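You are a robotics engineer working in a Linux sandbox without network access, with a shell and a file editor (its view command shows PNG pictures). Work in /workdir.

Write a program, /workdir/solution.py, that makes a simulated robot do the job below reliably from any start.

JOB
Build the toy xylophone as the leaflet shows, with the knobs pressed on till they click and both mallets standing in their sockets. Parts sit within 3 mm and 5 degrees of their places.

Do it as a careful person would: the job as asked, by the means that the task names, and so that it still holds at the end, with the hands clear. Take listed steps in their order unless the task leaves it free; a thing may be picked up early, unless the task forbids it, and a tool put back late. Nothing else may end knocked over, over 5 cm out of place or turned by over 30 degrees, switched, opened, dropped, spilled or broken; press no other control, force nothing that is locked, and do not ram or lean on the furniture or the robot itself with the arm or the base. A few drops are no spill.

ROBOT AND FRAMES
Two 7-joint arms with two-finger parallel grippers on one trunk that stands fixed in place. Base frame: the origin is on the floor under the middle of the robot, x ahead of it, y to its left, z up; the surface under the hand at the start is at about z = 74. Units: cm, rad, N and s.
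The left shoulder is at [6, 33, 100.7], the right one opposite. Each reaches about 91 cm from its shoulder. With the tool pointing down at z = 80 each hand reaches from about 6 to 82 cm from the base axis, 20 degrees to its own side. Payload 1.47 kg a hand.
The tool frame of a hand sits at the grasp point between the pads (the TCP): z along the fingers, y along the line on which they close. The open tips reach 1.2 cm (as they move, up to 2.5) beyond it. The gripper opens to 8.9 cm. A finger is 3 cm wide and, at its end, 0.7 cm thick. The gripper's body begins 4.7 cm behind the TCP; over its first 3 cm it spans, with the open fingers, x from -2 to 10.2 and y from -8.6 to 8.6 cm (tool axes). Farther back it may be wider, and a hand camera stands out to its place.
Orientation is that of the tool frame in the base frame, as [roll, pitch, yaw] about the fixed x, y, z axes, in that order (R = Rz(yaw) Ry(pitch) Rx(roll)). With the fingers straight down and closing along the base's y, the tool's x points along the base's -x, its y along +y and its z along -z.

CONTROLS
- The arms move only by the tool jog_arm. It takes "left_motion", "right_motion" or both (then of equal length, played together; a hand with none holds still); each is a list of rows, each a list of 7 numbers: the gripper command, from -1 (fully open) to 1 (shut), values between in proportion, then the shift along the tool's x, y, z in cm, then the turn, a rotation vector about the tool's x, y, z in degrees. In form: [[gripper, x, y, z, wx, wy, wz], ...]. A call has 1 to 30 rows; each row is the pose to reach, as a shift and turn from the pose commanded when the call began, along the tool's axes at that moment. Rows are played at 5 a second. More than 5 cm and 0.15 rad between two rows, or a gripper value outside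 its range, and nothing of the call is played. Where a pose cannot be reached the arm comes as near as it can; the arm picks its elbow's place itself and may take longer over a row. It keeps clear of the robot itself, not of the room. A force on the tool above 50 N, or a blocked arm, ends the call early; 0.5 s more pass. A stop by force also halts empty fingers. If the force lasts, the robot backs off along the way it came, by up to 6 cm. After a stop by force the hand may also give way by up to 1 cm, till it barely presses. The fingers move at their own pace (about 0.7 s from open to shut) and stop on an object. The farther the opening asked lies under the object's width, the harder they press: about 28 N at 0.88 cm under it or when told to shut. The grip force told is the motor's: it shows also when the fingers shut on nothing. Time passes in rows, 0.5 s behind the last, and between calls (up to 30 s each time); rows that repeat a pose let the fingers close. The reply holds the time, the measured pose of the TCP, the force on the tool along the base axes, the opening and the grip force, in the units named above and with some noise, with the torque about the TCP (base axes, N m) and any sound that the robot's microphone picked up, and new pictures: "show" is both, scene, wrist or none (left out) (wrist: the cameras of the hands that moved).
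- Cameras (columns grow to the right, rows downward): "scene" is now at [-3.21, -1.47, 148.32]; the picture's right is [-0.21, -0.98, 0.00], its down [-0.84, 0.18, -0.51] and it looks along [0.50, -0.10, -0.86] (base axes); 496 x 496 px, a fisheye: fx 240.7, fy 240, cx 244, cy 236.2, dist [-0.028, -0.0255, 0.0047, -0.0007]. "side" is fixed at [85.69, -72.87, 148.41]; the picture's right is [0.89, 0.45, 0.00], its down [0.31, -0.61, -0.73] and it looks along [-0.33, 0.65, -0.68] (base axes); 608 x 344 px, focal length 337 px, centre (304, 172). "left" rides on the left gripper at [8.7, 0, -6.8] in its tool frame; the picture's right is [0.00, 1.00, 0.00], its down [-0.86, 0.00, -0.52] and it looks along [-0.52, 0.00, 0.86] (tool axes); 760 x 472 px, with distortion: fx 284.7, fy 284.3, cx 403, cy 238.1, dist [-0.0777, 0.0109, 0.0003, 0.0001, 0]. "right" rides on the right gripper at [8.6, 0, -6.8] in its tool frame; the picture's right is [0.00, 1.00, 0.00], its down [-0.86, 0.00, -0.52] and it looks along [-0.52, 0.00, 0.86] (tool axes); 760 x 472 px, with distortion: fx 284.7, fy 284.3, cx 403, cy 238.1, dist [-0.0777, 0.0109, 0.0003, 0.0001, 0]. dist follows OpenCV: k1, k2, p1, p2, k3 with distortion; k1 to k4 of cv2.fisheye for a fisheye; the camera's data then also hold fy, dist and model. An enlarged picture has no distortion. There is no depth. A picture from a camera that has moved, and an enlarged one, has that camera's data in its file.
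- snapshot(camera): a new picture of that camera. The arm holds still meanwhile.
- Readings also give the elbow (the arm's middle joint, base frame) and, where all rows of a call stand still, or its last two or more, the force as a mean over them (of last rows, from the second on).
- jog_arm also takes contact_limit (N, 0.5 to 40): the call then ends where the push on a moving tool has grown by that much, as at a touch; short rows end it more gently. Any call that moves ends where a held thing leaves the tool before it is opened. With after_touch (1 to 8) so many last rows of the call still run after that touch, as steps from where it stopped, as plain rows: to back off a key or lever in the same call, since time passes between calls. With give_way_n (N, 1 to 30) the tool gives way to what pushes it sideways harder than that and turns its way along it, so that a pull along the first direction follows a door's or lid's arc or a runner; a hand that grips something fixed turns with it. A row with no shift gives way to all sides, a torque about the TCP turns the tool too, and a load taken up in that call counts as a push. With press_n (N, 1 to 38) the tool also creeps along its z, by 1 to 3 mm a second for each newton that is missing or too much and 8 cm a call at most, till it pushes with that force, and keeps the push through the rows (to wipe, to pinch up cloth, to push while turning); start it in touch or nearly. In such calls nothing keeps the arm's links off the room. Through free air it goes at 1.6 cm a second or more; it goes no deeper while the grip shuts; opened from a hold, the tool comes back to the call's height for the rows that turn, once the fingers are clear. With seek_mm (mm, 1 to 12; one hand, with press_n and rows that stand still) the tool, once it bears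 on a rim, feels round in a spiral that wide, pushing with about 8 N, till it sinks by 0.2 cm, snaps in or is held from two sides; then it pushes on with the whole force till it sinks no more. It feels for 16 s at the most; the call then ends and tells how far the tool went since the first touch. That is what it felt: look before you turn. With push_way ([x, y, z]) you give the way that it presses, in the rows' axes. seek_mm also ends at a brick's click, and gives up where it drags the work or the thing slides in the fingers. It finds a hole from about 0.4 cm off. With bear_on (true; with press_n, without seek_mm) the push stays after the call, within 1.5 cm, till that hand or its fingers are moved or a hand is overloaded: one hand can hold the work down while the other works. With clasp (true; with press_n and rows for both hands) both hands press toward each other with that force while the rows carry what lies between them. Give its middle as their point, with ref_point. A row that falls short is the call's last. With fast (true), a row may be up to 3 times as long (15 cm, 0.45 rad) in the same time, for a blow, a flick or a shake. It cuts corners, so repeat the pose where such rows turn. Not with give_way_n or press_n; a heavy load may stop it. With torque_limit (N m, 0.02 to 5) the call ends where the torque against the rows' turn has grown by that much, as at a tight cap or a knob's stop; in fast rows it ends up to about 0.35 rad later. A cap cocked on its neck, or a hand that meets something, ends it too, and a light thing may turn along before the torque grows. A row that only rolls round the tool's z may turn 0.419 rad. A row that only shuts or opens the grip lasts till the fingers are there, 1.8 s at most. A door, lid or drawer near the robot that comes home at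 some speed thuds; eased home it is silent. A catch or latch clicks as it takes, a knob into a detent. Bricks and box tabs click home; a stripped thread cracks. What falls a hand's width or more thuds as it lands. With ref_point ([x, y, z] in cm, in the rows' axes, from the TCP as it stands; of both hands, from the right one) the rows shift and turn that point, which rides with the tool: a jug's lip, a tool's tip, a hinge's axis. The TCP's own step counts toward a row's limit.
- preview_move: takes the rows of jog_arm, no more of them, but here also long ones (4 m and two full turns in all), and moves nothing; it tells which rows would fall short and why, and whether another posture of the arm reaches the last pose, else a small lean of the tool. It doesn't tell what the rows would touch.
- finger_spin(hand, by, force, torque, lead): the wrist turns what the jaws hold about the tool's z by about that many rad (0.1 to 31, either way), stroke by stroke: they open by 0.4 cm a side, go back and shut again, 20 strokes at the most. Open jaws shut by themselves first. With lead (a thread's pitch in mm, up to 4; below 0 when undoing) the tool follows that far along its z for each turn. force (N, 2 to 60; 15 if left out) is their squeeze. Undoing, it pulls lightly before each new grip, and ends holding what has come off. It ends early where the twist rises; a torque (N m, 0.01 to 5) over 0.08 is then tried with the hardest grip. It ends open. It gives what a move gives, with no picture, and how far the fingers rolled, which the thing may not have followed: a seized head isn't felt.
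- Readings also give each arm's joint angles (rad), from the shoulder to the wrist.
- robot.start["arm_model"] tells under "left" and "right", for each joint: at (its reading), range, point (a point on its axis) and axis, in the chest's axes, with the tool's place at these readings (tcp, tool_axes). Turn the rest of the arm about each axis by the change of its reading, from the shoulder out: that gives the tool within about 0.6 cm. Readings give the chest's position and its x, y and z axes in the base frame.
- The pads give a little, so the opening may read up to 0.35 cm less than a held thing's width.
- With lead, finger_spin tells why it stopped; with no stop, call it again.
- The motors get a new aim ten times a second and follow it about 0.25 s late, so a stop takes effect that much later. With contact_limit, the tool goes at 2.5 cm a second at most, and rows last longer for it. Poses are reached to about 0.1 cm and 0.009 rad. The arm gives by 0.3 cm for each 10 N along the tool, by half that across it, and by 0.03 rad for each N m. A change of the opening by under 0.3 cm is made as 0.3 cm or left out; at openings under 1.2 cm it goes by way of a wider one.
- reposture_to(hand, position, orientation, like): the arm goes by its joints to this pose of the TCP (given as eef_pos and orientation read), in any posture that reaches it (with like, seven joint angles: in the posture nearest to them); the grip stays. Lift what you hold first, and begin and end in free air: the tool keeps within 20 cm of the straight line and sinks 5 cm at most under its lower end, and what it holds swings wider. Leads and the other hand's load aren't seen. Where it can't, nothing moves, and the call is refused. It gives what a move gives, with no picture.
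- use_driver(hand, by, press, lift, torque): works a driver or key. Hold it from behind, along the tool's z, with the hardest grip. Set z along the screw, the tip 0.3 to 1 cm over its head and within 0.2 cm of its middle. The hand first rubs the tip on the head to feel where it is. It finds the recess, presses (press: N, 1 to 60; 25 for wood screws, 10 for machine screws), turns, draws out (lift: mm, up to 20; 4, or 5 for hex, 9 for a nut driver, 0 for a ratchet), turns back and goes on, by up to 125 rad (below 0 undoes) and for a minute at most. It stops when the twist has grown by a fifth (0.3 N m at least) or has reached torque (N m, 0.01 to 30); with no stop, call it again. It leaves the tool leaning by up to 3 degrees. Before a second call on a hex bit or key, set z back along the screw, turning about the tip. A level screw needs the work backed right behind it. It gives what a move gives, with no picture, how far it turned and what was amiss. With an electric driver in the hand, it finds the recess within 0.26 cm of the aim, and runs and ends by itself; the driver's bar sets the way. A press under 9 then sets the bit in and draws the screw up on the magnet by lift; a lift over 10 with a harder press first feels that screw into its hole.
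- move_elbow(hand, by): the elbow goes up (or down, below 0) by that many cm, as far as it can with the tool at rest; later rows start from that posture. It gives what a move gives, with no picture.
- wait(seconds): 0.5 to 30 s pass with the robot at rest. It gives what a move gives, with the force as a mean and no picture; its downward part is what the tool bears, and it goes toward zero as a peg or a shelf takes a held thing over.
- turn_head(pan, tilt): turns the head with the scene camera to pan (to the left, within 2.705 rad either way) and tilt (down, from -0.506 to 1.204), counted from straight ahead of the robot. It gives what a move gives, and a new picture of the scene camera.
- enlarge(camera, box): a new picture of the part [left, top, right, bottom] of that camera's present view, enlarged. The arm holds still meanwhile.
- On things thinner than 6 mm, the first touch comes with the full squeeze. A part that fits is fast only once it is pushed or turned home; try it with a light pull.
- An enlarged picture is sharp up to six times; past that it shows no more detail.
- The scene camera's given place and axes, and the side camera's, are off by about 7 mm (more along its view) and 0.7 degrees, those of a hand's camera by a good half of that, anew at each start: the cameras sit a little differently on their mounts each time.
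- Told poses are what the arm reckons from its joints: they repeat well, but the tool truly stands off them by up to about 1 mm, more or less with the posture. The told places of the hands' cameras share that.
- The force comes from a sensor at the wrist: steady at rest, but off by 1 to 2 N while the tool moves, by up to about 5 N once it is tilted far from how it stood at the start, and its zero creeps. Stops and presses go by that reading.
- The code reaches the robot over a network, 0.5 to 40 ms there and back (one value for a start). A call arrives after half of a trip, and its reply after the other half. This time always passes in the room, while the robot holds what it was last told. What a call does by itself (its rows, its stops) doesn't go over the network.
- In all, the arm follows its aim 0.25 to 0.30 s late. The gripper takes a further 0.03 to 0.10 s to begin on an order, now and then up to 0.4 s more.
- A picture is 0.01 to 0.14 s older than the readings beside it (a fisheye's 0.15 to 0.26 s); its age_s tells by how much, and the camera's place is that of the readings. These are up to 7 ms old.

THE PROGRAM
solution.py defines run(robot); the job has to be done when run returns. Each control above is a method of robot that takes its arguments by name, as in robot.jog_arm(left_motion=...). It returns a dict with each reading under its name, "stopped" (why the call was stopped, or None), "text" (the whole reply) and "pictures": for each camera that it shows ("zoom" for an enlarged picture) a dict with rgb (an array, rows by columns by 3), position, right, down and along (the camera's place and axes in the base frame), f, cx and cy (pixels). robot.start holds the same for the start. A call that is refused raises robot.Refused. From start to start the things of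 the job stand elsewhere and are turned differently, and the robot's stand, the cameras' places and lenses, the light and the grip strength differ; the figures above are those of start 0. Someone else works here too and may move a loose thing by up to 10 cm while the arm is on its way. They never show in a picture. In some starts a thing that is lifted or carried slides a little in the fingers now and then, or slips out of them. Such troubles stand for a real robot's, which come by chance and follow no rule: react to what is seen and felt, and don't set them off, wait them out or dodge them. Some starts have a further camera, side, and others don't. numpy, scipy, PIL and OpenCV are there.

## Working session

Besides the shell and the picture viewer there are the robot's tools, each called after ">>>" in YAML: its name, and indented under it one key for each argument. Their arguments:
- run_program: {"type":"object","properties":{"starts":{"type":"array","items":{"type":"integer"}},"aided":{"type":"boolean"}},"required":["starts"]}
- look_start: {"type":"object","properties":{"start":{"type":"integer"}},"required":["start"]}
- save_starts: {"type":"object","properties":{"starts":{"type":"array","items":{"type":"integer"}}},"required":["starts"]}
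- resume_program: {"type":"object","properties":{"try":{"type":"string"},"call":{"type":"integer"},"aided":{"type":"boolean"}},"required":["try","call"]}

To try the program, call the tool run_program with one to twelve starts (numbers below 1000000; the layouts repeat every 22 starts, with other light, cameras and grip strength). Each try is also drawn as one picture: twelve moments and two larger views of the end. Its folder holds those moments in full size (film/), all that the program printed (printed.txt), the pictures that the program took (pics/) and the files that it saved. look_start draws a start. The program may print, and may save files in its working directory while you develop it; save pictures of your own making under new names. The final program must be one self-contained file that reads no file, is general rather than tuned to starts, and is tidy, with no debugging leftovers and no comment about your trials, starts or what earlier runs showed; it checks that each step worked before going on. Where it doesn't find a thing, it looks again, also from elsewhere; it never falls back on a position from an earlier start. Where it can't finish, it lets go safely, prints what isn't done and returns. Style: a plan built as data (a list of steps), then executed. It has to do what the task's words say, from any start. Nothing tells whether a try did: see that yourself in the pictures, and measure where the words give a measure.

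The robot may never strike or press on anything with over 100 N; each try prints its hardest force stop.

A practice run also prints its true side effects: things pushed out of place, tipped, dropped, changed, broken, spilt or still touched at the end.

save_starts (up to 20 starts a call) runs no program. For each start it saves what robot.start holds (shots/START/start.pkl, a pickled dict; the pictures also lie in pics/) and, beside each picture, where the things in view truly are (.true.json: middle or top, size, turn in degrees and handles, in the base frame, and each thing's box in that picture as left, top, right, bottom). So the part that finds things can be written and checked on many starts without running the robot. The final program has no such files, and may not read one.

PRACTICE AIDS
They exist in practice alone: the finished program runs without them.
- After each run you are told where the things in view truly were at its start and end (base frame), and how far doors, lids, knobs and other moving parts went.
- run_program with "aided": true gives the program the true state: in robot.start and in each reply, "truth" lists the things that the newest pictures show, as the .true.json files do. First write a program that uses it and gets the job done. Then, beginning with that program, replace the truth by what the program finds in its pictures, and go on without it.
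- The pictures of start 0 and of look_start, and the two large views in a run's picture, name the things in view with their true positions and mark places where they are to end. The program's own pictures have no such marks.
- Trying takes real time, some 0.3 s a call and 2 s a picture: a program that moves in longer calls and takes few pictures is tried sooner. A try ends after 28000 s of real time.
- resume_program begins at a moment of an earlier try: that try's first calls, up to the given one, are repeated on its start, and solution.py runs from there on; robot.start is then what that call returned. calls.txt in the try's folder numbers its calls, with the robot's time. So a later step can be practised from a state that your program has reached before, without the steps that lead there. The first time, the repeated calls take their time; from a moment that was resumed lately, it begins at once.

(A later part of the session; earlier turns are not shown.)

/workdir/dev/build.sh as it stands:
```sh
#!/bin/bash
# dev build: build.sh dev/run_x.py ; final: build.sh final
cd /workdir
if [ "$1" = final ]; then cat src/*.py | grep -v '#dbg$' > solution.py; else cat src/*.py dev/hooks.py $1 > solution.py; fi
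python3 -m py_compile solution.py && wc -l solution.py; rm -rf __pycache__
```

>>> run_program:
  starts: [154,155,156,157,158,159,160,161,162,163]
  aided: true

```text
start 154: the program ran to its end; ended at 997 s after 521 calls; force stops 0; side effects: none; picture: runs/029_start154/film.png
truly, at the start (base frame, cm): xylophone base middle [45.3, -2.7, 77.2], turned -156.0 degrees; brown rail middle [69.1, 14.4, 75.5], turned -94.0 degrees; brown rail middle [70.7, -19.7, 75.5], turned -91.0 degrees; red bar middle [40.5, 18.9, 74.5], turned -86.0 degrees; orange bar middle [56.5, -35.4, 74.5], turned -89.0 degrees; yellow bar middle [87.5, 26.6, 74.5], turned -29.0 degrees; green bar middle [54.7, 41.5, 74.5], turned 65.0 degrees; teal bar middle [52.0, -45.2, 74.5], turned -59.0 degrees; blue bar middle [60.0, -24.8, 74.5], turned -84.0 degrees; purple bar middle [59.4, 30.1, 74.5], turned 141.0 degrees; pink bar middle [49.4, -30.7, 74.5], turned -86.0 degrees; white keeper strip middle [74.4, 13.1, 74.5], turned -89.0 degrees; white keeper strip middle [75.8, -19.0, 74.5], turned -93.0 degrees; mallet middle [67.4, -39.3, 82.0], turned 97.0 degrees; mallet middle [72.9, -38.7, 82.0], turned 97.0 degrees; black knob middle [59.9, 18.0, 74.8], turned 140.0 degrees
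truly, at the end (base frame, cm): xylophone base middle [45.3, -2.7, 77.2], turned -156.0 degrees; brown rail middle [45.4, 1.1, 77.1], turned 28.0 degrees; brown rail middle [48.3, -5.2, 77.1], turned -159.0 degrees; red bar middle [55.8, 2.0, 77.4], turned -156.0 degrees; orange bar middle [53.2, 0.9, 77.4], turned 24.0 degrees; yellow bar middle [50.7, -0.3, 77.4], turned -156.0 degrees; green bar middle [48.2, -1.5, 77.4], turned 24.0 degrees; teal bar middle [45.6, -2.5, 77.4], turned 24.0 degrees; blue bar middle [43.1, -3.8, 77.4], turned 25.0 degrees; purple bar middle [40.5, -4.8, 77.4], turned 24.0 degrees; pink bar middle [38.0, -6.2, 77.4], turned 25.0 degrees; white keeper strip middle [45.5, 1.2, 79.0], turned -151.0 degrees; white keeper strip middle [48.3, -5.2, 79.0], turned 21.0 degrees; mallet middle [32.7, -10.6, 83.1], turned -5.0 degrees; mallet middle [31.1, -6.7, 83.1], turned -156.0 degrees; black knob middle [34.1, -4.9, 80.4], turned 124.0 degrees
Setback: the fingers did not get hold of the red bar.
Setback: dropped on purpose.
The xylophone is built.

start 155: the program ran to its end; ended at 1374 s after 715 calls; force stops 0; side effects: none; picture: runs/029_start155/film.png
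truly, at the start (base frame, cm): xylophone base middle [55.8, -3.6, 77.2], turned -93.0 degrees; brown rail middle [70.1, 17.4, 75.5], turned -87.0 degrees; brown rail middle [66.6, -13.2, 75.5], turned -89.0 degrees; red bar middle [53.7, 23.0, 74.5], turned -93.0 degrees; orange bar middle [44.0, -32.5, 74.5], turned -97.0 degrees; yellow bar middle [51.3, 46.1, 74.5], turned 116.0 degrees; green bar middle [57.7, 17.1, 74.5], turned -95.0 degrees; teal bar middle [54.7, -42.6, 74.5], turned 71.0 degrees; blue bar middle [48.3, -25.6, 74.5], turned -98.0 degrees; purple bar middle [49.3, 32.0, 74.5], turned -101.0 degrees; pink bar middle [83.2, -26.2, 74.5], turned 91.0 degrees; white keeper strip middle [77.6, 8.1, 74.5], turned -89.0 degrees; white keeper strip middle [72.2, -18.8, 74.5], turned -85.0 degrees; mallet middle [72.0, -40.3, 82.0], turned 84.0 degrees; mallet middle [77.6, -40.9, 82.0], turned 84.0 degrees; black knob middle [66.0, 42.8, 74.8], turned 113.0 degrees
truly, at the end (base frame, cm): xylophone base middle [55.5, -7.2, 77.2], turned -92.0 degrees; brown rail middle [52.1, -5.3, 77.1], turned -88.0 degrees; brown rail middle [59.1, -5.5, 77.1], turned -96.0 degrees; red bar middle [55.9, 4.3, 77.4], turned -92.0 degrees; orange bar middle [55.8, 1.5, 77.4], turned -92.0 degrees; yellow bar middle [55.7, -1.2, 77.4], turned 88.0 degrees; green bar middle [55.7, -4.0, 77.4], turned -92.0 degrees; teal bar middle [55.5, -6.8, 77.4], turned 88.0 degrees; blue bar middle [55.4, -9.6, 77.4], turned -92.0 degrees; purple bar middle [55.3, -12.4, 77.4], turned -92.0 degrees; pink bar middle [55.3, -15.2, 77.4], turned 88.0 degrees; white keeper strip middle [52.1, -5.3, 79.0], turned -88.0 degrees; white keeper strip middle [59.0, -5.5, 79.0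], turned -96.0 degrees; mallet middle [57.1, -21.7, 83.1], turned 73.0 degrees; mallet middle [53.0, -21.7, 83.1], turned -115.0 degrees; black knob middle [52.6, -18.2, 80.4], turned 38.0 degrees
Setback: dropped on purpose.
Setback: the fingers did not get hold of the keeper strip.
Setback: dropped on purpose.
Setback: dropped on purpose.
Setback: the mallet is not in the fingers as it should be.
The xylophone is built.

start 156: the program ran to its end; ended at 1591 s after 788 calls; force stops 0; side effects: none; picture: runs/029_start156/film.png
truly, at the start (base frame, cm): xylophone base middle [57.7, -4.0, 77.2], turned -86.0 degrees; brown rail middle [53.5, 37.3, 75.5], turned 15.0 degrees; brown rail middle [68.9, -20.0, 75.5], turned -92.0 degrees; red bar middle [47.5, 23.1, 74.5], turned -84.0 degrees; orange bar middle [60.9, -32.9, 74.5], turned 0.0 degrees; yellow bar middle [50.6, 29.3, 74.5], turned 97.0 degrees; green bar middle [54.5, 16.6, 74.5], turned -85.0 degrees; teal bar middle [42.2, -42.6, 74.5], turned 64.0 degrees; blue bar middle [40.5, -16.8, 74.5], turned -121.0 degrees; purple bar middle [64.7, 22.2, 74.5], turned 1.0 degrees; pink bar middle [89.7, -42.6, 74.5], turned 99.0 degrees; white keeper strip middle [73.9, 11.6, 74.5], turned -89.0 degrees; white keeper strip middle [74.0, -19.7, 74.5], turned -87.0 degrees; mallet middle [69.4, -39.1, 82.0], turned 94.0 degrees; mallet middle [75.0, -38.6, 82.0], turned 94.0 degrees; black knob middle [71.5, 42.4, 74.8], turned -63.0 degrees
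truly, at the end (base frame, cm): xylophone base middle [57.8, -4.1, 77.2], turned -86.0 degrees; brown rail middle [54.2, -2.6, 77.1], turned -82.0 degrees; brown rail middle [61.1, -2.2, 77.1], turned -90.0 degrees; red bar middle [57.0, 7.3, 77.4], turned -86.0 degrees; orange bar middle [57.1, 4.5, 77.4], turned 94.0 degrees; yellow bar middle [57.3, 1.7, 77.4], turned 94.0 degrees; green bar middle [57.6, -1.0, 77.4], turned -86.0 degrees; teal bar middle [57.8, -3.8, 77.4], turned 94.0 degrees; blue bar middle [57.9, -6.7, 77.4], turned -86.0 degrees; purple bar middle [58.1, -9.4, 77.4], turned 94.0 degrees; pink bar middle [58.3, -12.1, 77.4], turned -86.0 degrees; white keeper strip middle [54.2, -2.6, 79.0], turned 98.0 degrees; white keeper strip middle [61.0, -2.1, 79.0], turned 90.0 degrees; mallet middle [61.0, -18.7, 83.1], turned 96.0 degrees; mallet middle [57.1, -18.9, 83.1], turned -132.0 degrees; black knob middle [52.4, 10.1, 80.4], turned -148.0 degrees
Setback: the fingers did not get hold of the orange bar.
Setback: the fingers did not get hold of the pink bar.
Setback: dropped on purpose.
Setback: dropped on purpose.
Setback: dropped on purpose.
The xylophone is built.

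start 157: the program ran to its end; ended at 1276 s after 669 calls; force stops 0; side effects: none; picture: runs/029_start157/film.png
truly, at the start (base frame, cm): xylophone base middle [57.7, 10.3, 77.2], turned -83.0 degrees; brown rail middle [69.7, 23.0, 75.5], turned -89.0 degrees; brown rail middle [70.7, -7.6, 75.5], turned -91.0 degrees; red bar middle [52.8, 33.6, 74.5], turned -90.0 degrees; orange bar middle [45.7, -28.3, 74.5], turned -76.0 degrees; yellow bar middle [73.6, 56.4, 74.5], turned -91.0 degrees; green bar middle [83.7, 37.4, 74.5], turned -141.0 degrees; teal bar middle [36.7, -34.9, 74.5], turned 89.0 degrees; blue bar middle [40.4, -9.1, 74.5], turned -58.0 degrees; purple bar middle [52.6, 41.3, 74.5], turned 81.0 degrees; pink bar middle [74.7, -39.3, 74.5], turned -138.0 degrees; white keeper strip middle [73.4, 24.0, 74.5], turned -92.0 degrees; white keeper strip middle [74.9, -5.4, 74.5], turned -85.0 degrees; mallet middle [67.7, -27.5, 82.0], turned 78.0 degrees; mallet middle [73.1, -28.7, 82.0], turned 78.0 degrees; black knob middle [67.5, 40.3, 74.8], turned 31.0 degrees
truly, at the end (base frame, cm): xylophone base middle [57.7, 10.3, 77.2], turned -83.0 degrees; brown rail middle [61.0, 12.4, 77.1], turned 93.0 degrees; brown rail middle [54.2, 11.6, 77.1], turned -79.0 degrees; red bar middle [56.5, 21.8, 77.4], turned -83.0 degrees; orange bar middle [56.8, 19.0, 77.4], turned -83.0 degrees; yellow bar middle [57.1, 16.2, 77.4], turned -83.0 degrees; green bar middle [57.5, 13.5, 77.4], turned -83.0 degrees; teal bar middle [57.8, 10.7, 77.4], turned -83.0 degrees; blue bar middle [58.1, 7.9, 77.4], turned -83.0 degrees; purple bar middle [58.4, 5.1, 77.4], turned 97.0 degrees; pink bar middle [58.7, 2.3, 77.4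], turned -84.0 degrees; white keeper strip middle [61.0, 12.4, 79.0], turned -87.0 degrees; white keeper strip middle [54.1, 11.5, 79.0], turned -79.0 degrees; mallet middle [61.6, -4.0, 83.1], turned 33.0 degrees; mallet middle [57.7, -4.5, 83.1], turned 46.0 degrees; black knob middle [51.7, 24.2, 80.4], turned -88.0 degrees
Setback: a move of the right arm was refused: row 1 steps farther than a row can; nothing moved.
Setback: dropped on purpose.
Setback: dropped on purpose.
Setback: dropped on purpose.
The xylophone is built.

start 158: the program ran to its end; ended at 1519 s after 743 calls; force stops 0; side effects: none; picture: runs/029_start158/film.png
truly, at the start (base frame, cm): xylophone base middle [56.7, 1.4, 77.2], turned -89.0 degrees; brown rail middle [69.2, 18.1, 75.5], turned -86.0 degrees; brown rail middle [68.4, -16.4, 75.5], turned -98.0 degrees; red bar middle [57.0, 28.8, 74.5], turned -93.0 degrees; orange bar middle [49.9, -34.7, 74.5], turned -111.0 degrees; yellow bar middle [54.4, 49.1, 74.5], turned 141.0 degrees; green bar middle [52.6, 22.3, 74.5], turned 80.0 degrees; teal bar middle [65.0, -37.8, 74.5], turned -110.0 degrees; blue bar middle [56.5, -18.4, 74.5], turned -91.0 degrees; purple bar middle [83.2, 46.0, 74.5], turned 71.0 degrees; pink bar middle [51.0, -26.9, 74.5], turned -93.0 degrees; white keeper strip middle [74.5, 22.9, 74.5], turned -86.0 degrees; white keeper strip middle [74.2, -13.0, 74.5], turned -86.0 degrees; mallet middle [78.1, -32.1, 82.0], turned 94.0 degrees; mallet middle [83.7, -31.8, 82.0], turned 94.0 degrees; black knob middle [89.9, 28.3, 74.8], turned 87.0 degrees
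truly, at the end (base frame, cm): xylophone base middle [56.7, 1.4, 77.2], turned -89.0 degrees; brown rail middle [60.2, 3.2, 77.1], turned -93.0 degrees; brown rail middle [53.3, 3.1, 77.1], turned -85.0 degrees; red bar middle [56.6, 12.9, 77.4], turned -89.0 degrees; orange bar middle [56.6, 10.1, 77.4], turned -89.0 degrees; yellow bar middle [56.6, 7.3, 77.4], turned 91.0 degrees; green bar middle [56.6, 4.6, 77.4], turned 91.0 degrees; teal bar middle [56.8, 1.8, 77.4], turned -88.0 degrees; blue bar middle [56.8, -1.0, 77.4], turned -90.0 degrees; purple bar middle [56.8, -3.8, 77.4], turned 91.0 degrees; pink bar middle [56.8, -6.6, 77.4], turned -89.0 degrees; white keeper strip middle [60.1, 3.2, 79.0], turned 87.0 degrees; white keeper strip middle [53.2, 3.1, 79.0], turned 95.0 degrees; mallet middle [54.8, -13.4, 83.1], turned -35.0 degrees; mallet middle [58.8, -13.1, 83.1], turned 57.0 degrees; black knob middle [59.5, -9.6, 80.4], turned -100.0 degrees
Setback: dropped on purpose.
Setback: dropped on purpose.
Setback: dropped on purpose.
Setback: dropped on purpose.
The xylophone is built.

start 159: the program ran to its end; ended at 2002 s after 947 calls; force stops 0; side effects: none; picture: runs/029_start159/film.png
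truly, at the start (base frame, cm): xylophone base middle [46.2, 1.0, 77.2], turned -33.0 degrees; brown rail middle [70.4, 18.7, 75.5], turned -92.0 degrees; brown rail middle [69.4, -15.5, 75.5], turned -90.0 degrees; red bar middle [56.6, 29.9, 74.5], turned -87.0 degrees; orange bar middle [83.5, -32.9, 74.5], turned 46.0 degrees; yellow bar middle [50.4, 39.3, 74.5], turned -97.0 degrees; green bar middle [55.1, 21.2, 74.5], turned -107.0 degrees; teal bar middle [40.8, -26.6, 74.5], turned 38.0 degrees; blue bar middle [56.6, -18.2, 74.5], turned -89.0 degrees; purple bar middle [49.3, 48.3, 74.5], turned 75.0 degrees; pink bar middle [58.2, -29.6, 74.5], turned 115.0 degrees; white keeper strip middle [76.4, 22.1, 74.5], turned -91.0 degrees; white keeper strip middle [74.3, -10.5, 74.5], turned -90.0 degrees; mallet middle [59.2, -37.4, 82.0], turned 66.0 degrees; mallet middle [64.4, -39.7, 82.0], turned 66.0 degrees; black knob middle [85.8, 38.4, 74.8], turned 138.0 degrees
truly, at the end (base frame, cm): xylophone base middle [46.1, 1.0, 77.2], turned -33.0 degrees; brown rail middle [46.6, 4.8, 77.1], turned -37.0 degrees; brown rail middle [42.9, -1.0, 77.1], turned 151.0 degrees; red bar middle [36.5, 7.2, 77.4], turned 146.0 degrees; orange bar middle [38.9, 5.7, 77.4], turned 147.0 degrees; yellow bar middle [41.2, 4.2, 77.4], turned 148.0 degrees; green bar middle [43.6, 2.7, 77.4], turned 147.0 degrees; teal bar middle [45.9, 1.2, 77.4], turned 147.0 degrees; blue bar middle [48.2, -0.3, 77.4], turned -33.0 degrees; purple bar middle [50.6, -1.9, 77.4], turned -34.0 degrees; pink bar middle [52.9, -3.4, 77.4], turned 147.0 degrees; white keeper strip middle [42.8, -0.9, 79.0], turned 151.0 degrees; white keeper strip middle [46.6, 4.9, 79.0], turned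 -37.0 degrees; mallet middle [59.2, -37.4, 82.0], turned 66.0 degrees; mallet middle [64.4, -39.7, 82.0], turned 66.0 degrees; black knob middle [99.0, 34.9, 74.9], turned 24.0 degrees
Setback: dropped on purpose.
Setback: the right arm finds no clear way.
Setback: dropped on purpose.
Setback: dropped on purpose.
Setback: no knob was found within reach.
Setback: no knob was found within reach.
Setback: no knob was found within reach.
Setback: no knob was found within reach.
Setback: no knob was found within reach.
Setback: no knob was found within reach.
Setback: no knob was found within reach.
Setback: no knob was found within reach.
Setback: no knob was found within reach.
Setback: no knob was found within reach.
Setback: no knob was found within reach.
Setback: no knob was found within reach.
Setback: no knob was found within reach.
Setback: no knob was found within reach.
Not done: no knob could be fitted; still to be fitted: knob, mallet.

start 160: the program ran to its end; ended at 938 s after 500 calls; force stops 0; side effects: none; picture: runs/029_start160/film.png
truly, at the start (base frame, cm): xylophone base middle [53.6, -7.9, 77.2], turned -87.0 degrees; brown rail middle [69.4, 7.0, 75.5], turned -91.0 degrees; brown rail middle [77.3, -9.3, 75.5], turned -89.0 degrees; red bar middle [52.1, 18.6, 74.5], turned -97.0 degrees; orange bar middle [64.8, -53.4, 74.5], turned -88.0 degrees; yellow bar middle [47.7, 30.1, 74.5], turned -86.0 degrees; green bar middle [46.4, 12.9, 74.5], turned -97.0 degrees; teal bar middle [39.6, -38.7, 74.5], turned -97.0 degrees; blue bar middle [54.8, -31.0, 74.5], turned -65.0 degrees; purple bar middle [60.8, 42.5, 74.5], turned -83.0 degrees; pink bar middle [76.3, -46.1, 74.5], turned 105.0 degrees; white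 keeper strip middle [74.0, 8.5, 74.5], turned -90.0 degrees; white keeper strip middle [64.6, -10.7, 74.5], turned 90.0 degrees; mallet middle [67.0, -34.2, 82.0], turned 114.0 degrees; mallet middle [72.1, -31.9, 82.0], turned 114.0 degrees; black knob middle [69.2, 30.6, 74.8], turned -102.0 degrees
truly, at the end (base frame, cm): xylophone base middle [53.6, -7.9, 77.2], turned -87.0 degrees; brown rail middle [57.0, -6.0, 77.1], turned -91.0 degrees; brown rail middle [50.0, -6.4, 77.1], turned -83.0 degrees; red bar middle [53.0, 3.6, 77.4], turned -87.0 degrees; orange bar middle [53.2, 0.8, 77.4], turned -87.0 degrees; yellow bar middle [53.2, -1.9, 77.4], turned -87.0 degrees; green bar middle [53.4, -4.7, 77.4], turned -87.0 degrees; teal bar middle [53.6, -7.5, 77.4], turned -87.0 degrees; blue bar middle [53.7, -10.4, 77.4], turned -87.0 degrees; purple bar middle [53.8, -13.1, 77.4], turned -87.0 degrees; pink bar middle [54.0, -15.9, 77.4], turned 93.0 degrees; white keeper strip middle [50.1, -6.3, 79.0], turned 97.0 degrees; white keeper strip middle [57.0, -6.1, 79.0], turned 89.0 degrees; mallet middle [56.4, -22.7, 83.1], turned 119.0 degrees; mallet middle [52.5, -22.5, 83.1], turned 86.0 degrees; black knob middle [51.5, -19.1, 80.4], turned -86.0 degrees
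Setback: dropped on purpose.
The xylophone is built.

start 161: the program ran to its end; ended at 974 s after 519 calls; force stops 0; side effects: none; picture: runs/029_start161/film.png
truly, at the start (base frame, cm): xylophone base middle [54.6, -6.2, 77.2], turned -101.0 degrees; brown rail middle [70.6, 12.7, 75.5], turned -91.0 degrees; brown rail middle [68.0, -21.0, 75.5], turned -89.0 degrees; red bar middle [57.3, 15.8, 74.5], turned -99.0 degrees; orange bar middle [51.2, -41.1, 74.5], turned -84.0 degrees; yellow bar middle [57.9, 38.7, 74.5], turned -79.0 degrees; green bar middle [65.2, 29.3, 74.5], turned 90.0 degrees; teal bar middle [38.3, -48.1, 74.5], turned -76.0 degrees; blue bar middle [56.1, -27.5, 74.5], turned -95.0 degrees; purple bar middle [77.7, 39.3, 74.5], turned -170.0 degrees; pink bar middle [51.0, -32.4, 74.5], turned -90.0 degrees; white keeper strip middle [75.2, 6.3, 74.5], turned -88.0 degrees; white keeper strip middle [74.0, -24.4, 74.5], turned -85.0 degrees; mallet middle [71.4, -43.0, 82.0], turned 86.0 degrees; mallet middle [76.9, -43.4, 82.0], turned 86.0 degrees; black knob middle [44.6, 19.1, 74.8], turned -44.0 degrees
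truly, at the end (base frame, cm): xylophone base middle [54.6, -6.2, 77.2], turned -101.0 degrees; brown rail middle [51.5, -3.8, 77.1], turned -97.0 degrees; brown rail middle [58.3, -5.1, 77.1], turned -105.0 degrees; red bar middle [56.9, 5.2, 77.4], turned -101.0 degrees; orange bar middle [56.3, 2.5, 77.4], turned -101.0 degrees; yellow bar middle [55.7, -0.3, 77.4], turned -101.0 degrees; green bar middle [55.2, -3.1, 77.4], turned 79.0 degrees; teal bar middle [54.7, -5.8, 77.4], turned -101.0 degrees; blue bar middle [54.1, -8.6, 77.4], turned -101.0 degrees; purple bar middle [53.6, -11.3, 77.4], turned 79.0 degrees; pink bar middle [53.1, -14.1, 77.4], turned -101.0 degrees; white keeper strip middle [51.5, -3.8, 79.0], turned 83.0 degrees; white keeper strip middle [58.3, -5.1, 79.0], turned -105.0 degrees; mallet middle [53.8, -21.0, 83.1], turned 32.0 degrees; mallet middle [49.6, -20.3, 83.1], turned -48.0 degrees; black knob middle [53.1, 8.9, 80.4], turned -101.0 degrees
Setback: dropped on purpose.
Setback: dropped on purpose.
The xylophone is built.

start 162: the program ran to its end; ended at 1100 s after 601 calls; force stops 0; side effects: none; picture: runs/029_start162/film.png
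truly, at the start (base frame, cm): xylophone base middle [45.4, 0.3, 77.2], turned 2.0 degrees; brown rail middle [69.3, 40.4, 75.5], turned -179.0 degrees; brown rail middle [65.6, -18.3, 75.5], turned 93.0 degrees; red bar middle [54.9, 23.4, 74.5], turned -95.0 degrees; orange bar middle [49.3, -38.3, 74.5], turned -90.0 degrees; yellow bar middle [60.2, 28.6, 74.5], turned -95.0 degrees; green bar middle [47.0, 18.3, 74.5], turned -90.0 degrees; teal bar middle [51.6, -48.3, 74.5], turned 89.0 degrees; blue bar middle [55.2, -17.6, 74.5], turned -88.0 degrees; purple bar middle [42.3, 33.0, 74.5], turned 180.0 degrees; pink bar middle [52.4, -31.4, 74.5], turned -125.0 degrees; white keeper strip middle [74.0, 13.5, 74.5], turned -90.0 degrees; white keeper strip middle [72.8, -17.0, 74.5], turned -94.0 degrees; mallet middle [68.4, -37.0, 82.0], turned 75.0 degrees; mallet middle [73.8, -38.4, 82.0], turned 75.0 degrees; black knob middle [67.8, 7.8, 74.8], turned -73.0 degrees
truly, at the end (base frame, cm): xylophone base middle [45.5, 0.3, 77.2], turned 3.0 degrees; brown rail middle [43.6, 3.7, 77.1], turned 179.0 degrees; brown rail middle [43.9, -3.2, 77.1], turned 6.0 degrees; red bar middle [34.0, -0.2, 77.4], turned -178.0 degrees; orange bar middle [36.8, -0.1, 77.4], turned 3.0 degrees; yellow bar middle [39.6, 0.1, 77.4], turned -178.0 degrees; green bar middle [42.4, 0.2, 77.4], turned -177.0 degrees; teal bar middle [45.2, 0.2, 77.4], turned -177.0 degrees; blue bar middle [47.9, 0.4, 77.4], turned 3.0 degrees; purple bar middle [50.8, 0.6, 77.4], turned -178.0 degrees; pink bar middle [53.5, 0.7, 77.4], turned 2.0 degrees; white keeper strip middle [43.6, 3.7, 79.0], turned 179.0 degrees; white keeper strip middle [43.9, -3.2, 79.0], turned -174.0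 degrees; mallet middle [60.5, -1.0, 83.1], turned 143.0 degrees; mallet middle [60.0, 3.2, 83.1], turned -40.0 degrees; black knob middle [56.4, 3.4, 80.4], turned -122.0 degrees
Setback: dropped on purpose.
Setback: dropped on purpose.
The xylophone is built.

start 163: the program ran to its end; ended at 1440 s after 709 calls; force stops 0; side effects: none; picture: runs/029_start163/film.png
truly, at the start (base frame, cm): xylophone base middle [48.3, -3.1, 77.2], turned -74.0 degrees; brown rail middle [68.1, 14.5, 75.5], turned -88.0 degrees; brown rail middle [67.2, -22.5, 75.5], turned -90.0 degrees; red bar middle [56.1, 23.2, 74.5], turned -85.0 degrees; orange bar middle [53.0, -32.4, 74.5], turned -52.0 degrees; yellow bar middle [45.6, 35.3, 74.5], turned -34.0 degrees; green bar middle [55.4, 17.9, 74.5], turned -92.0 degrees; teal bar middle [62.3, -47.7, 74.5], turned 91.0 degrees; blue bar middle [56.5, -24.0, 74.5], turned -90.0 degrees; purple bar middle [58.0, 49.6, 74.5], turned -34.0 degrees; pink bar middle [63.1, -1.3, 74.5], turned -10.0 degrees; white keeper strip middle [72.8, 12.8, 74.5], turned -95.0 degrees; white keeper strip middle [90.0, -32.4, 74.5], turned -78.0 degrees; mallet middle [68.4, -40.7, 82.0], turned 89.0 degrees; mallet middle [74.0, -40.8, 82.0], turned 89.0 degrees; black knob middle [82.0, 29.3, 74.8], turned 136.0 degrees
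truly, at the end (base frame, cm): xylophone base middle [48.3, -3.1, 77.2], turned -74.0 degrees; brown rail middle [51.2, -0.6, 77.1], turned -78.0 degrees; brown rail middle [44.5, -2.4, 77.1], turned -70.0 degrees; red bar middle [45.2, 8.0, 77.4], turned -75.0 degrees; orange bar middle [45.9, 5.3, 77.4], turned -74.0 degrees; yellow bar middle [46.7, 2.6, 77.4], turned -75.0 degrees; green bar middle [47.5, -0.1, 77.4], turned -74.0 degrees; teal bar middle [48.3, -2.8, 77.4], turned 106.0 degrees; blue bar middle [49.0, -5.5, 77.4], turned -74.0 degrees; purple bar middle [49.7, -8.2, 77.4], turned -74.0 degrees; pink bar middle [50.5, -10.9, 77.4], turned 106.0 degrees; white keeper strip middle [51.2, -0.6, 79.0], turned 102.0 degrees; white keeper strip middle [44.5, -2.4, 79.0], turned 110.0 degrees; mallet middle [54.4, -16.7, 83.1], turned 106.0 degrees; mallet middle [50.2, -18.0, 83.1], turned 115.0 degrees; black knob middle [48.8, -14.5, 80.4], turned 23.0 degrees
Setback: dropped on purpose.
Setback: dropped on purpose.
Setback: dropped on purpose.
The xylophone is built.
```

```bash
cd /workdir; grep -n -B12 -A4 "refused" runs/029_start157/log.txt | cut -c1-240; echo ------; grep -n -A14 "DROP" runs/029_start159/log.txt | cut -c1-240 | tail -64
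```

```text
105-[335|c175|s52]   base 0.86 [ 0.01  0.   -0.09] 0.03
106-[335|c175|s52]  held 0.9 [ 0.05 -0.01 -0.17  0.01 -0.01 -0.42] true [ 0.14 -0.01 -0.08] t0
107-[335|c175|s52]    misfit 0.05 height 2.19
108-[338|c177|s52]  lower 0.95
109-[341|c180|s53]   base 0.84 [ 0.   -0.   -0.07] 0.03
110-[341|c180|s53]  seated 0.88 0.07 0.04 tilt 0.25 
111-[346|c182|s53] MOVE teal bar r c6 p0 o-0 37,-35 >58,11
112-[351|c185|s54]  at pick 0.86 [-0.08 -0.19 -0.02 -0.   -0.06  0.  ] [0.02 0.01] wide 0.86
113-[356|c188|s54]  gap 2.41 [ 0.1 -0.1  0.1] off [0.02 0.03 0.01] None
114-[358|c190|s55]  held 0.79 [ 0.11 -0.07 -0.03  0.   -0.24 -0.2 ] true [ 0.08 -0.04 -0.04] t0
115-[358|c190|s55] DROP teal bar 16 18 [57.54 10.76 87.2 ]
116-[360|c191|s55]   ! right stopped in row 4 (right hand): the held thing left the tool; the commanded pose is now the measured one ['heard: thud'] [ 0.1  0.2 -0.3]
117:[360|c191|s55] TROUBLE a move of the right arm was refused: row 1 steps farther than a row can; nothing moved
118-[405|c214|s65] stock [] base 0.9 []
119-[405|c214|s65]  leads 0.82@[ 37. -34.  74.] 0.82@[ 37. -34.  74.] 0.01@[58. 11. 77.] -4.37@[84. -6. 75.] -4.40@[85. 10. 75.] -4.40@[85.  9. 75.]
120-[405|c214|s65]   care 0.6
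121-[432|c223|s69]  study [ 36.65 -34.35  74.5 ] merit 0.86 [ 36.66 -34.42  74.49] tilt 0.0 yaw 177.96 tidy True true [36.7, -34.6, 74.5] t0 y88.0
------
83:[292|c145|s44] DROP green bar 1 19 [55.12 21.14 85.72]
84-[296|c149|s44] TROUBLE dropped on purpose
85-[342|c172|s54] stock [] base 0.96 []
86-[342|c172|s54]  leads 0.86@[55. 21. 75.] 0.86@[55. 21. 75.] 0.75@[55. 21. 75.] 0.75@[55. 21. 75.] 0.05@[57. 18. 78.] 0.03@[44.  3. 77.] -0.13@[ 51. -51.  75.] -4.38@[ 87. -13.  75.]
87-[342|c172|s54]   care 0.6
88-[364|c176|s56]   care 0.6
89-[375|c181|s58]  study [54.93 20.68 74.5 ] merit 0.86 [54.95 20.73 74.5 ] tilt 0.0 yaw 157.4 tidy True true [55.0, 20.7, 74.5] t0 y-113.0
90-[375|c181|s58] MOVE green bar l c6 p10 o-0 55,21 >44,3
91-[384|c184|s59]  at pick 0.87 [ 0.03 -0.08  0.01  0.    0.01  0.11] [0.02 0.01] wide 0.87
92-[389|c187|s59]  gap 2.4 [ 0.  -0.1 -0.1] off [-0.02 -0.03  0.  ] None
93-[392|c189|s60]  held 0.87 [-0.01 -0.02 -0.04 -0.   -0.04  0.51] true [-0.09  0.05 -0.13] t0
94-[397|c191|s61]   base 0.92 [-0.02  0.01  0.04] 0.03
95-[397|c191|s61]  held 0.91 [-0.01 -0.01 -0.08 -0.    0.28  0.49] true [-0.04 -0.1  -0.11] t0
96-[397|c191|s61]    misfit 0.04 height 4.6
97-[400|c193|s62]   base 0.93 [ 0.01 -0.01  0.03] 0.02
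--
184:[715|c357|s106] DROP keeper strip 8 20 [64.47 14.66 87.09]
185-[720|c361|s106] TROUBLE dropped on purpose
186-[766|c384|s116] stock [] base 0.91 [('keeper strip', array([60.9, 13.6]))]
187-[766|c384|s116]  leads 0.89@[62. 12. 77.] 0.84@[62. 12. 77.] 0.44@[61. 11. 77.] 0.32@[100.  40.  80.] 0.12@[ 76. -59.  79.] 0.08@[42. -1. 79.] 0.06@[ 63. -46.  81.] 0.05@[ 66. -52.  86.]
188-[788|c386|s117]   care 0.6
189-[803|c394|s120]  study [62.09 11.76 76.76] merit 0.8 [62.2  11.81 76.7 ] tilt 9.8 yaw -137.59 tidy False true [62.2, 11.8, 76.5] t8 y-138.0
190-[803|c394|s120] MOVE keeper strip l c1 p0 o-0 62,12 LAY >60,24
191-[816|c397|s121]  at pick 0.98 [ 0.23  0.14 -0.   -0.01  0.01  0.03] [0.11 0.1 ] wide 0.98
192-[821|c400|s121]  gap 1.45 [-0.2 -0.2  0.5] off [ 0.03 -0.03  0.01] None
193-[833|c406|s121] MOVE keeper strip l c2 p0 o4 60,24 >43,-1
194-[839|c409|s122]  at pick 0.98 [-0.15 -0.16  0.01 -0.02  0.04  0.48] [0.01 0.01] wide 0.98
195-[844|c412|s122]  gap 1.4 [-0.5 -0.1  0. ] off [-0.02  0.04 -0.  ] None
196-[847|c414|s123]  held 0.86 [-0.02 -0.02 -0.01  0.    0.05  0.39] true [-0.03  0.11 -0.05] t0
197-[851|c416|s124]   base 0.91 [ 0.19 -0.21  0.  ] 0.04
198-[851|c416|s124]  held 0.9 [-0.01 -0.02 -0.    0.   -0.02  0.39] true [-0.13 -0.   -0.11] t0
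--
283:[1034|c531|s147] DROP knob 1 25 [85.44 38.27 86.25]
284-[1037|c533|s147]   ! left  ['heard: thud'] [-0.2  0.2  0.2]
285-[1040|c535|s147] TROUBLE dropped on purpose
286-[1093|c561|s157] stock [] base 0.93 [('knob', array([99.1, 35.1]))]
287-[1093|c561|s157]  leads 0.58@[99. 35. 75.] 0.15@[64. 62. 77.] 0.00@[86. 38. 75.] 0.00@[32.  6. 80.] 0.00@[22. -2. 82.] 0.00@[21. 29. 80.] -0.03@[ 64. -51.  80.] -0.10@[ 53. -53.  78.]
288-[1122|c571|s161]  study [98.93 35.18 74.85] merit 0.69 [98.92 34.99 75.12] tilt 10.05 yaw -165.44 tidy False true [99.0, 34.9, 74.9] t90 y24.0
289-[1122|c571|s161] TROUBLE no knob was found within reach
290-[1170|c593|s171] stock [] base 0.93 []
291-[1170|c593|s171]  leads 0.69@[99. 35. 75.] 0.00@[31.  5. 80.] 0.00@[23.  0. 81.] 0.00@[ 23. -37.  82.] 0.00@[ 21. -39.  80.] -0.04@[ 64. -52.  79.]
292-[1198|c603|s175]  study [98.83 35.1  75.17] merit 0.73 [98.91 34.99 74.85] tilt 180.0 yaw -127.86 tidy False true [99.0, 34.9, 74.9] t90 y24.0
293-[1198|c603|s175] TROUBLE no knob was found within reach
294-[1246|c625|s185] stock ['knob'] base 0.91 []
295-[1246|c625|s185]  leads 0.27@[ 63. -53.  77.] 0.12@[ 63. -59.  77.] 0.11@[84. -2. 79.] 0.08@[31.  5. 80.] 0.00@[99. 35. 75.] 0.00@[22.  0. 82.] -0.06@[ 53. -59.  78.] -0.06@[ 53. -53.  77.]
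296-[1246|c625|s185] TROUBLE no knob was found within reach
297-[1298|c647|s195] stock [] base 0.93 [('knob', array([99. , 35.1]))]
```

```bash
cd /workdir && cat src/50_arm.py
```

```text
# ---------------------------------------------------------------- the arms

FOLD, STRETCH = 21.0, 64.9      # from the shoulder to the wrist, at the least and at the most
WRIST_BACK, WRIST_SIDE = 24.7, 7.6
GIVE = 0.075            # cm for each N on the tool
HARDEST = 47.0          # N


class Chain:
    """The kinematics and the bulk of one arm."""

    def __init__(self, model, chest):
        self.at, self.limits = np.array(model["at"]), np.array(model["range"])
        # With the elbow folded or the wrist straight, the arm swings its elbow aside by itself.
        self.limits[3, 1], self.limits[5, 0] = 3.0, 0.05
        self.points = apply(chest, model["point"])
        self.axes = unit(np.array(model["axis"])) @ chest[:3, :3].T
        home = pose(model["tcp"])
        home[:3, :3] = Rotation.from_matrix(np.array(model["tool_axes"]).T).as_matrix()
        self.home, self.shoulder = chest @ home, self.points[0]
        self.outward = np.sign(self.shoulder[1])

    def forward(self, q):
        """A point on each joint's axis, those axes, and the pose of the tool."""
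        T, points, axes = np.eye(4), np.empty((7, 3)), np.empty((7, 3))
        for k, (point, axis) in enumerate(zip(self.points, self.axes)):
            points[k], axes[k] = T[:3, :3] @ point + T[:3, 3], T[:3, :3] @ axis
            turn = pose(turn=axis * (q[k] - self.at[k]))
            turn[:3, 3] = point - turn[:3, :3] @ point
            T = T @ turn
        return points, axes, T @ self.home

    def leeway(self, q):
        """How far the joints are from their ends, and from where shoulder or wrist flip over."""
        return min(*q - self.limits[:, 0], *self.limits[:, 1] - q,
                   np.hypot(q[1], np.cos(q[2])) / 6, np.hypot(q[5], np.cos(q[4])) / 3.5)

    def follow(self, q, goal, leeway=0.1):
        """The joints after the least motion to a pose; None if it leaves them too little leeway."""
        for _ in range(12):
            points, axes, T = self.forward(q)
            error = np.r_[(goal[:3, 3] - T[:3, 3]) / 100,
                          cv2.Rodrigues(goal[:3, :3] @ T[:3, :3].T)[0].ravel()]
            if norm(error[:3]) < 5e-4 and norm(error[3:]) < 3e-3:
                return q if self.leeway(q) > leeway else None
            J = np.r_[np.cross(axes, T[:3, 3] - points).T / 100, axes.T]
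            step = J.T @ np.linalg.solve(J @ J.T + 2e-5 * np.eye(6), error)
            q = q + step / max(1, norm(step) / 0.4)
        return None

    def balls(self, q):
        """Balls (x, y, z, radius) that hold the links."""
        points, axes, T = self.forward(q)
        shoulder, upper, elbow, wrist = points[[1, 2, 3, 5]]
        back = axes[4] * (axes[4] @ (elbow - wrist))
        flange = T[:3, 3] - WRIST_BACK * T[:3, 2]
        knuckle, joint = self.outward * axes[3], self.outward * axes[5]
        balls = [(*(shoulder + s * (upper - shoulder)), 6.0) for s in (0.3, 0.6, 0.9)]
        balls += [(*elbow, 5.8), (*(elbow + 7.5 * knuckle), 5.8), (*wrist, 5.0),
                  (*((flange + wrist) / 2), 4.8), (*(flange - T[:3, 2]), 5.0),
                  (*(flange + 3 * T[:3, 2]), 4.6)]
        balls += [(*(wrist + s * back + out * knuckle), 5.2)
                  for s, out in ((0.88, 8), (0.78, 7), (0.72, 2), (0.6, 0), (0.5, 0))]
        balls += [(*(wrist + s * back + out * joint), 4.4)
                  for s, out in ((0.4, 0.5), (0.3, 2.5), (0.2, 5.5), (0.1, 7), (0, 7))]
        return np.array(balls)

    def stretch(self, T):
        """The least distance from shoulder to wrist, and the last joint's angle, at a pose."""
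        x, y, z = (T[:3, 3] - self.shoulder) @ T[:3, :3]
        return np.hypot(z - WRIST_BACK, np.hypot(x, y) - WRIST_SIDE), np.arctan2(y, x)

    def outward_of(self, T):
        """The level way from the shoulder to the flange."""
        return (T[:3, 3] - WRIST_BACK * T[:3, 2] - self.shoulder) * (1, 1, 0)

    def strain(self, T):
        """How awkward a pose is; infinite where it is out of reach."""
        stretch, roll = self.stretch(T)
        if not FOLD < stretch < STRETCH - 0.4 or abs(roll) > 160 * DEG:
            return np.inf
        return (0.1 * max(stretch - 60, 0) ** 2 + max(abs(roll) / DEG - 80, 0) / 40
                + 0.15 * max(30 - norm(self.outward_of(T)), 0))

    def drawn_in(self, T):
        """The pose, moved toward the shoulder or away from it as far as it is out of reach."""
        for _ in range(5):
            stretch = self.stretch(T)[0]
            excess = stretch - np.clip(stretch, FOLD + 2, STRETCH - 0.6)
            T = shifted(T, -excess * unit(self.outward_of(T)))
        return T

    def line(self, A, B):
        """Rows from one pose to another, turning the way round that the wrist allows."""
        ends = []
        for T in (A, B):
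            yaw, pitch, roll = tool_angles(T)
            bearing = np.arctan2(*self.outward_of(T)[1::-1])
            ends.append(np.r_[T[:3, 3], bearing + wrap(yaw - bearing), pitch, roll])
        way = ends[1] - ends[0]
        rows = int(max(norm(way[:3]) / 4, np.abs(way[3:]).sum() / 0.14)) + 1
        return [tool(v[:3], *v[3:]) for v in np.linspace(*ends, rows + 1)[1:]]

    def posture(self, T, swivel=0.0):
        """Joint angles for a pose, with the elbow up, or swung inward by the swivel."""
        q = np.array([-swivel, -0.2, swivel, 2.0, 0, 1.2, 0])
        for row in self.line(self.forward(q)[2], T):
            q = q if q is None else self.follow(q, row)
        return q


class Obstacles:
    """Points that an arm has to keep clear of."""
    AMPLE = 1.5
    MARGINS = {"hand": 0.4}

    def __init__(self, points):
        self.points, self.tree = points, cKDTree(points, balanced_tree=False)

    def room(self, T, solids):
        """How far solids at the pose T stay from the obstacles, at most AMPLE."""
        centres, least = apply(T, [solid.centre for solid in solids]), self.AMPLE
        nearest = self.tree.query(centres, distance_upper_bound=20)[0]
        for solid, centre, distance in zip(solids, centres, nearest):
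            margin = self.MARGINS.get(solid.material, 0)
            reach = solid.radius + margin + max(least, 0)
            if centre[2] - reach < TABLE_Z > apply(T, solid.points)[:, 2].min() - 2 * margin:
                return -1.0
            if distance < reach:
                near = self.points[self.tree.query_ball_point(centre, reach)]
                least = min(least, solid.distance(apply(inv(T), near)).min() - margin)
        return least

    def spare(self, chain, q):
        """How far the links of an arm stay from the obstacles and the table."""
        balls = chain.balls(q)
        nearest = self.tree.query(balls[:, :3], distance_upper_bound=9)[0]
        return (np.minimum(nearest, balls[:, 2] - TABLE_Z) - balls[:, 3]).min()

    def drive(self, chain, q, poses, solids, room, care=1.0):
        """The joints after going through the poses; None if it falls short or comes too near."""
        if q is None or any(self.room(blend(A, B, s), solids) < room
                            for A, B in zip(poses, poses[1:]) for s in (1, 2 / 3, 1 / 3)):
            return None
        least, leeway = 0.8 * care, 0.1 * care
        if care < 0.5:
            least, leeway = min(0.4, self.spare(chain, q) - 0.2), min(0.06, chain.leeway(q) - 0.01)
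        for T in poses[1:]:
            q = chain.follow(q, T, leeway)
            if q is None or self.spare(chain, q) < least:
                return None
        return q

    def route(self, chain, q, A, B, solids, care=1.0):
        """Rows that lead clear from A to B, and the joints at their end, or None for both.

        With less care the margins are narrower; the least care lets an arm out of a tight place."""
        room = min(self.room(A, solids), self.room(B, solids)) - 0.1
        room = np.clip(room, 0.3 * care - 0.25, 0.6 * care + 0.3)
        top = max(A[2, 3], B[2, 3])
        ways = [[raised(A, up * (A[2, 3] < 100)), raised(B, up * (B[2, 3] < 100))] for up in (3, 9)]
        for z in (top + up for up in (0, 6, 12, 20) if top + up < 116):
            a, b = raised(A, z - A[2, 3]), raised(B, z - B[2, 3])
            middle = chain.line(a, b)
            middle = middle[len(middle) // 2]
            ways += [[a, b], [a, shifted(middle, (44 - middle[0, 3], -0.3 * middle[1, 3], 0)), b]]
        for way in [[]] * bool(apart(A, B)[0] < 4) + ways:
            stops = [A, *map(chain.drawn_in, way), B]
            poses = [A] + [row for a, b in zip(stops, stops[1:]) for row in chain.line(a, b) + [b]]
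            end = self.drive(chain, q, poses, solids, room, care)
            if end is not None:
                return poses[1:], end
        return None, None

    def reach(self, chain, q, A, B, solids):
        return None if q is None else self.route(chain, q, A, B, solids)[1]

    def swing(self, chain, q, end, solids):
        """Postures that lead clear to the last one, if need be by way of an upright upper arm."""
        least = min(self.spare(chain, q), 0.5) - 0.2
        for way in ([end], [np.r_[q[0], 0, q[2], end[3:]], end]):
            if all(self.spare(chain, p) > least and self.room(chain.forward(p)[2], solids) > 0.5
                   for a, b in zip([q] + way, way) for p in np.linspace(a, b, 30)[1:]):
                return way
        return []


class Arm:
    """One arm with its hand and camera. `aim` is the pose last commanded."""

    def __init__(self, robot, side):
        self.robot, self.side = robot, side
        chest = pose(robot.start["chest position"])
        chest[:3, :3] = Rotation.from_matrix(np.array(robot.start["chest axes"]).T).as_matrix()
        self.chain = Chain(robot.start["arm_model"][side], chest)
        self.rest = tool((41, 33, 110) if side == "left" else (38, -42, 110), 0)
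        self.mount, self.gain, self.clicks = np.eye(4), None, 0
        self.read(robot.start)
        self.aim, self.opening = self.measured, OPEN

    def read(self, reply):
        self.measured = pose(reply[f"{self.side}_eef_pos"])
        angles = reply[f"{self.side}_orientation"]
        self.measured[:3, :3] = Rotation.from_euler("xyz", angles).as_matrix()
        self.joints = np.array(reply[f"{self.side}_joint angles"])
        self.gap = float(np.clip(reply[f"{self.side}_finger_gap"], 0, OPEN))
        self.force = np.array(reply[f"{self.side}_contact_force"])
        self.reply = reply
        self.clicks += any(line.startswith("heard") and ("snap" in line or "click" in line)
                           for line in reply["text"].splitlines())
        note(self, reply)  #dbg

    def call(self, control, **arguments):
        try:
            self.read(control(**arguments))
        except self.robot.Refused as refusal:
            raise NoWay(f"a move of the {self.side} arm was refused: {refusal}") from None

    def play(self, poses, **options):
        """Goes through the poses; tells whether it got to the last one without a stop."""
        for k in range(0, len(poses), 30):
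            rows = [[1 - 2 * self.opening / OPEN, *step[:3], *step[3:] / DEG]
                    for step in (twist(inv(self.aim) @ T) for T in poses[k:k + 30])]
            self.call(self.robot.jog_arm, **{f"{self.side}_motion": rows}, **options)
            self.aim = poses[k + len(rows) - 1]
            if self.reply["stopped"] or "out of reach" in self.reply["text"]:
                self.aim = self.measured
                return False
        return True

    def glide(self, goal, step=1.0, **options):
        """Goes straight to a near pose in short rows."""
        distance, angle = apart(self.aim, goal)
        rows = int(max(distance / step, angle / 0.06)) + 1
        return self.play([blend(self.aim, goal, (k + 1) / rows) for k in range(rows)], **options)

    def feel(self, goal, limit, step):
        """Goes straight to a pose, but stops at a touch; tells how far it fell short."""
        start = self.aim
        if self.glide(goal, step, contact_limit=limit):
            return 0.0
        way = goal[:3, 3] - start[:3, 3]
        share = np.clip((self.measured[:3, 3] - start[:3, 3]) @ way / (way @ way), 0, 1)
        if "row's line" in (self.reply["stopped"] or ""):
            self.aim = blend(start, goal, share)
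        return (1 - share) * norm(way)

    def press(self, unloaded):
        """Pushes down ever harder till it hears a click, and lets up; tells whether it heard one.

        A loaded arm tends away from its shoulder, so the aim yields to keep the push straight."""
        start, clicks = self.aim, self.clicks
        way = -UP - 0.4 * unit(self.chain.outward_of(start))
        for _ in range(16):
            push = self.force - unloaded
            log(" press", push, self.measured[:3, 3])  #dbg
            if self.clicks > clicks or norm(self.force) > HARDEST:
                break
            more = np.clip(HARDEST + 1 - norm(self.force), 2, 6)
            step = GIVE * (more * way + 0.6 * push * (1, 1, 0))
            if not self.play([shifted(self.aim, step)] * 2):
                break
        self.glide(start, 0.7)
        return self.clicks > clicks

    def grip(self, opening):
        self.opening = opening
        self.play([self.aim] * 2)

    def take_posture(self, joints):
        T = self.chain.forward(joints)[2]
        angles = Rotation.from_matrix(T[:3, :3]).as_euler("xyz")
        self.call(self.robot.reposture_to, hand=self.side, position=list(T[:3, 3]),
                  orientation=list(angles), like=list(joints))
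        self.aim = self.measured if self.reply["stopped"] else T

    def look(self):
        self.play([self.aim] * 2, show="wrist")
        view = View(self.reply["pictures"][self.side], self.gain, self.mount, self.gap)
        self.gain = view.gain
        keep(self, self.reply["pictures"][self.side])  #dbg
        return view

    def skin(self):
        """Points round the whole arm, at a safe distance."""
        hand = [(*apply(self.aim, at), 6.0) for at in ((0, 0, -2), (0, 0, -11), (7, 0, -9))]
        balls = np.r_[self.chain.balls(self.joints), hand]
        ways = unit(grid(*[np.linspace(-1, 1, 6)] * 3))
        return (balls[:, None, :3] + (balls[:, None, 3:] + 2.5) * ways).reshape(-1, 3)
```

```bash
cd /workdir && dev/build.sh final && awk 'length>100' solution.py; grep -nE "\b(log|mark|note|keep|fitted)\(|VERBOSE|pickle|open\(|truth" solution.py; cp solution.py dev/final_v2.py
```

```text
2105 solution.py
461:    r, g, b = np.moveaxis(np.log(np.maximum(np.asarray(rgb, np.float32), 0) + 8), -1, 0)
```

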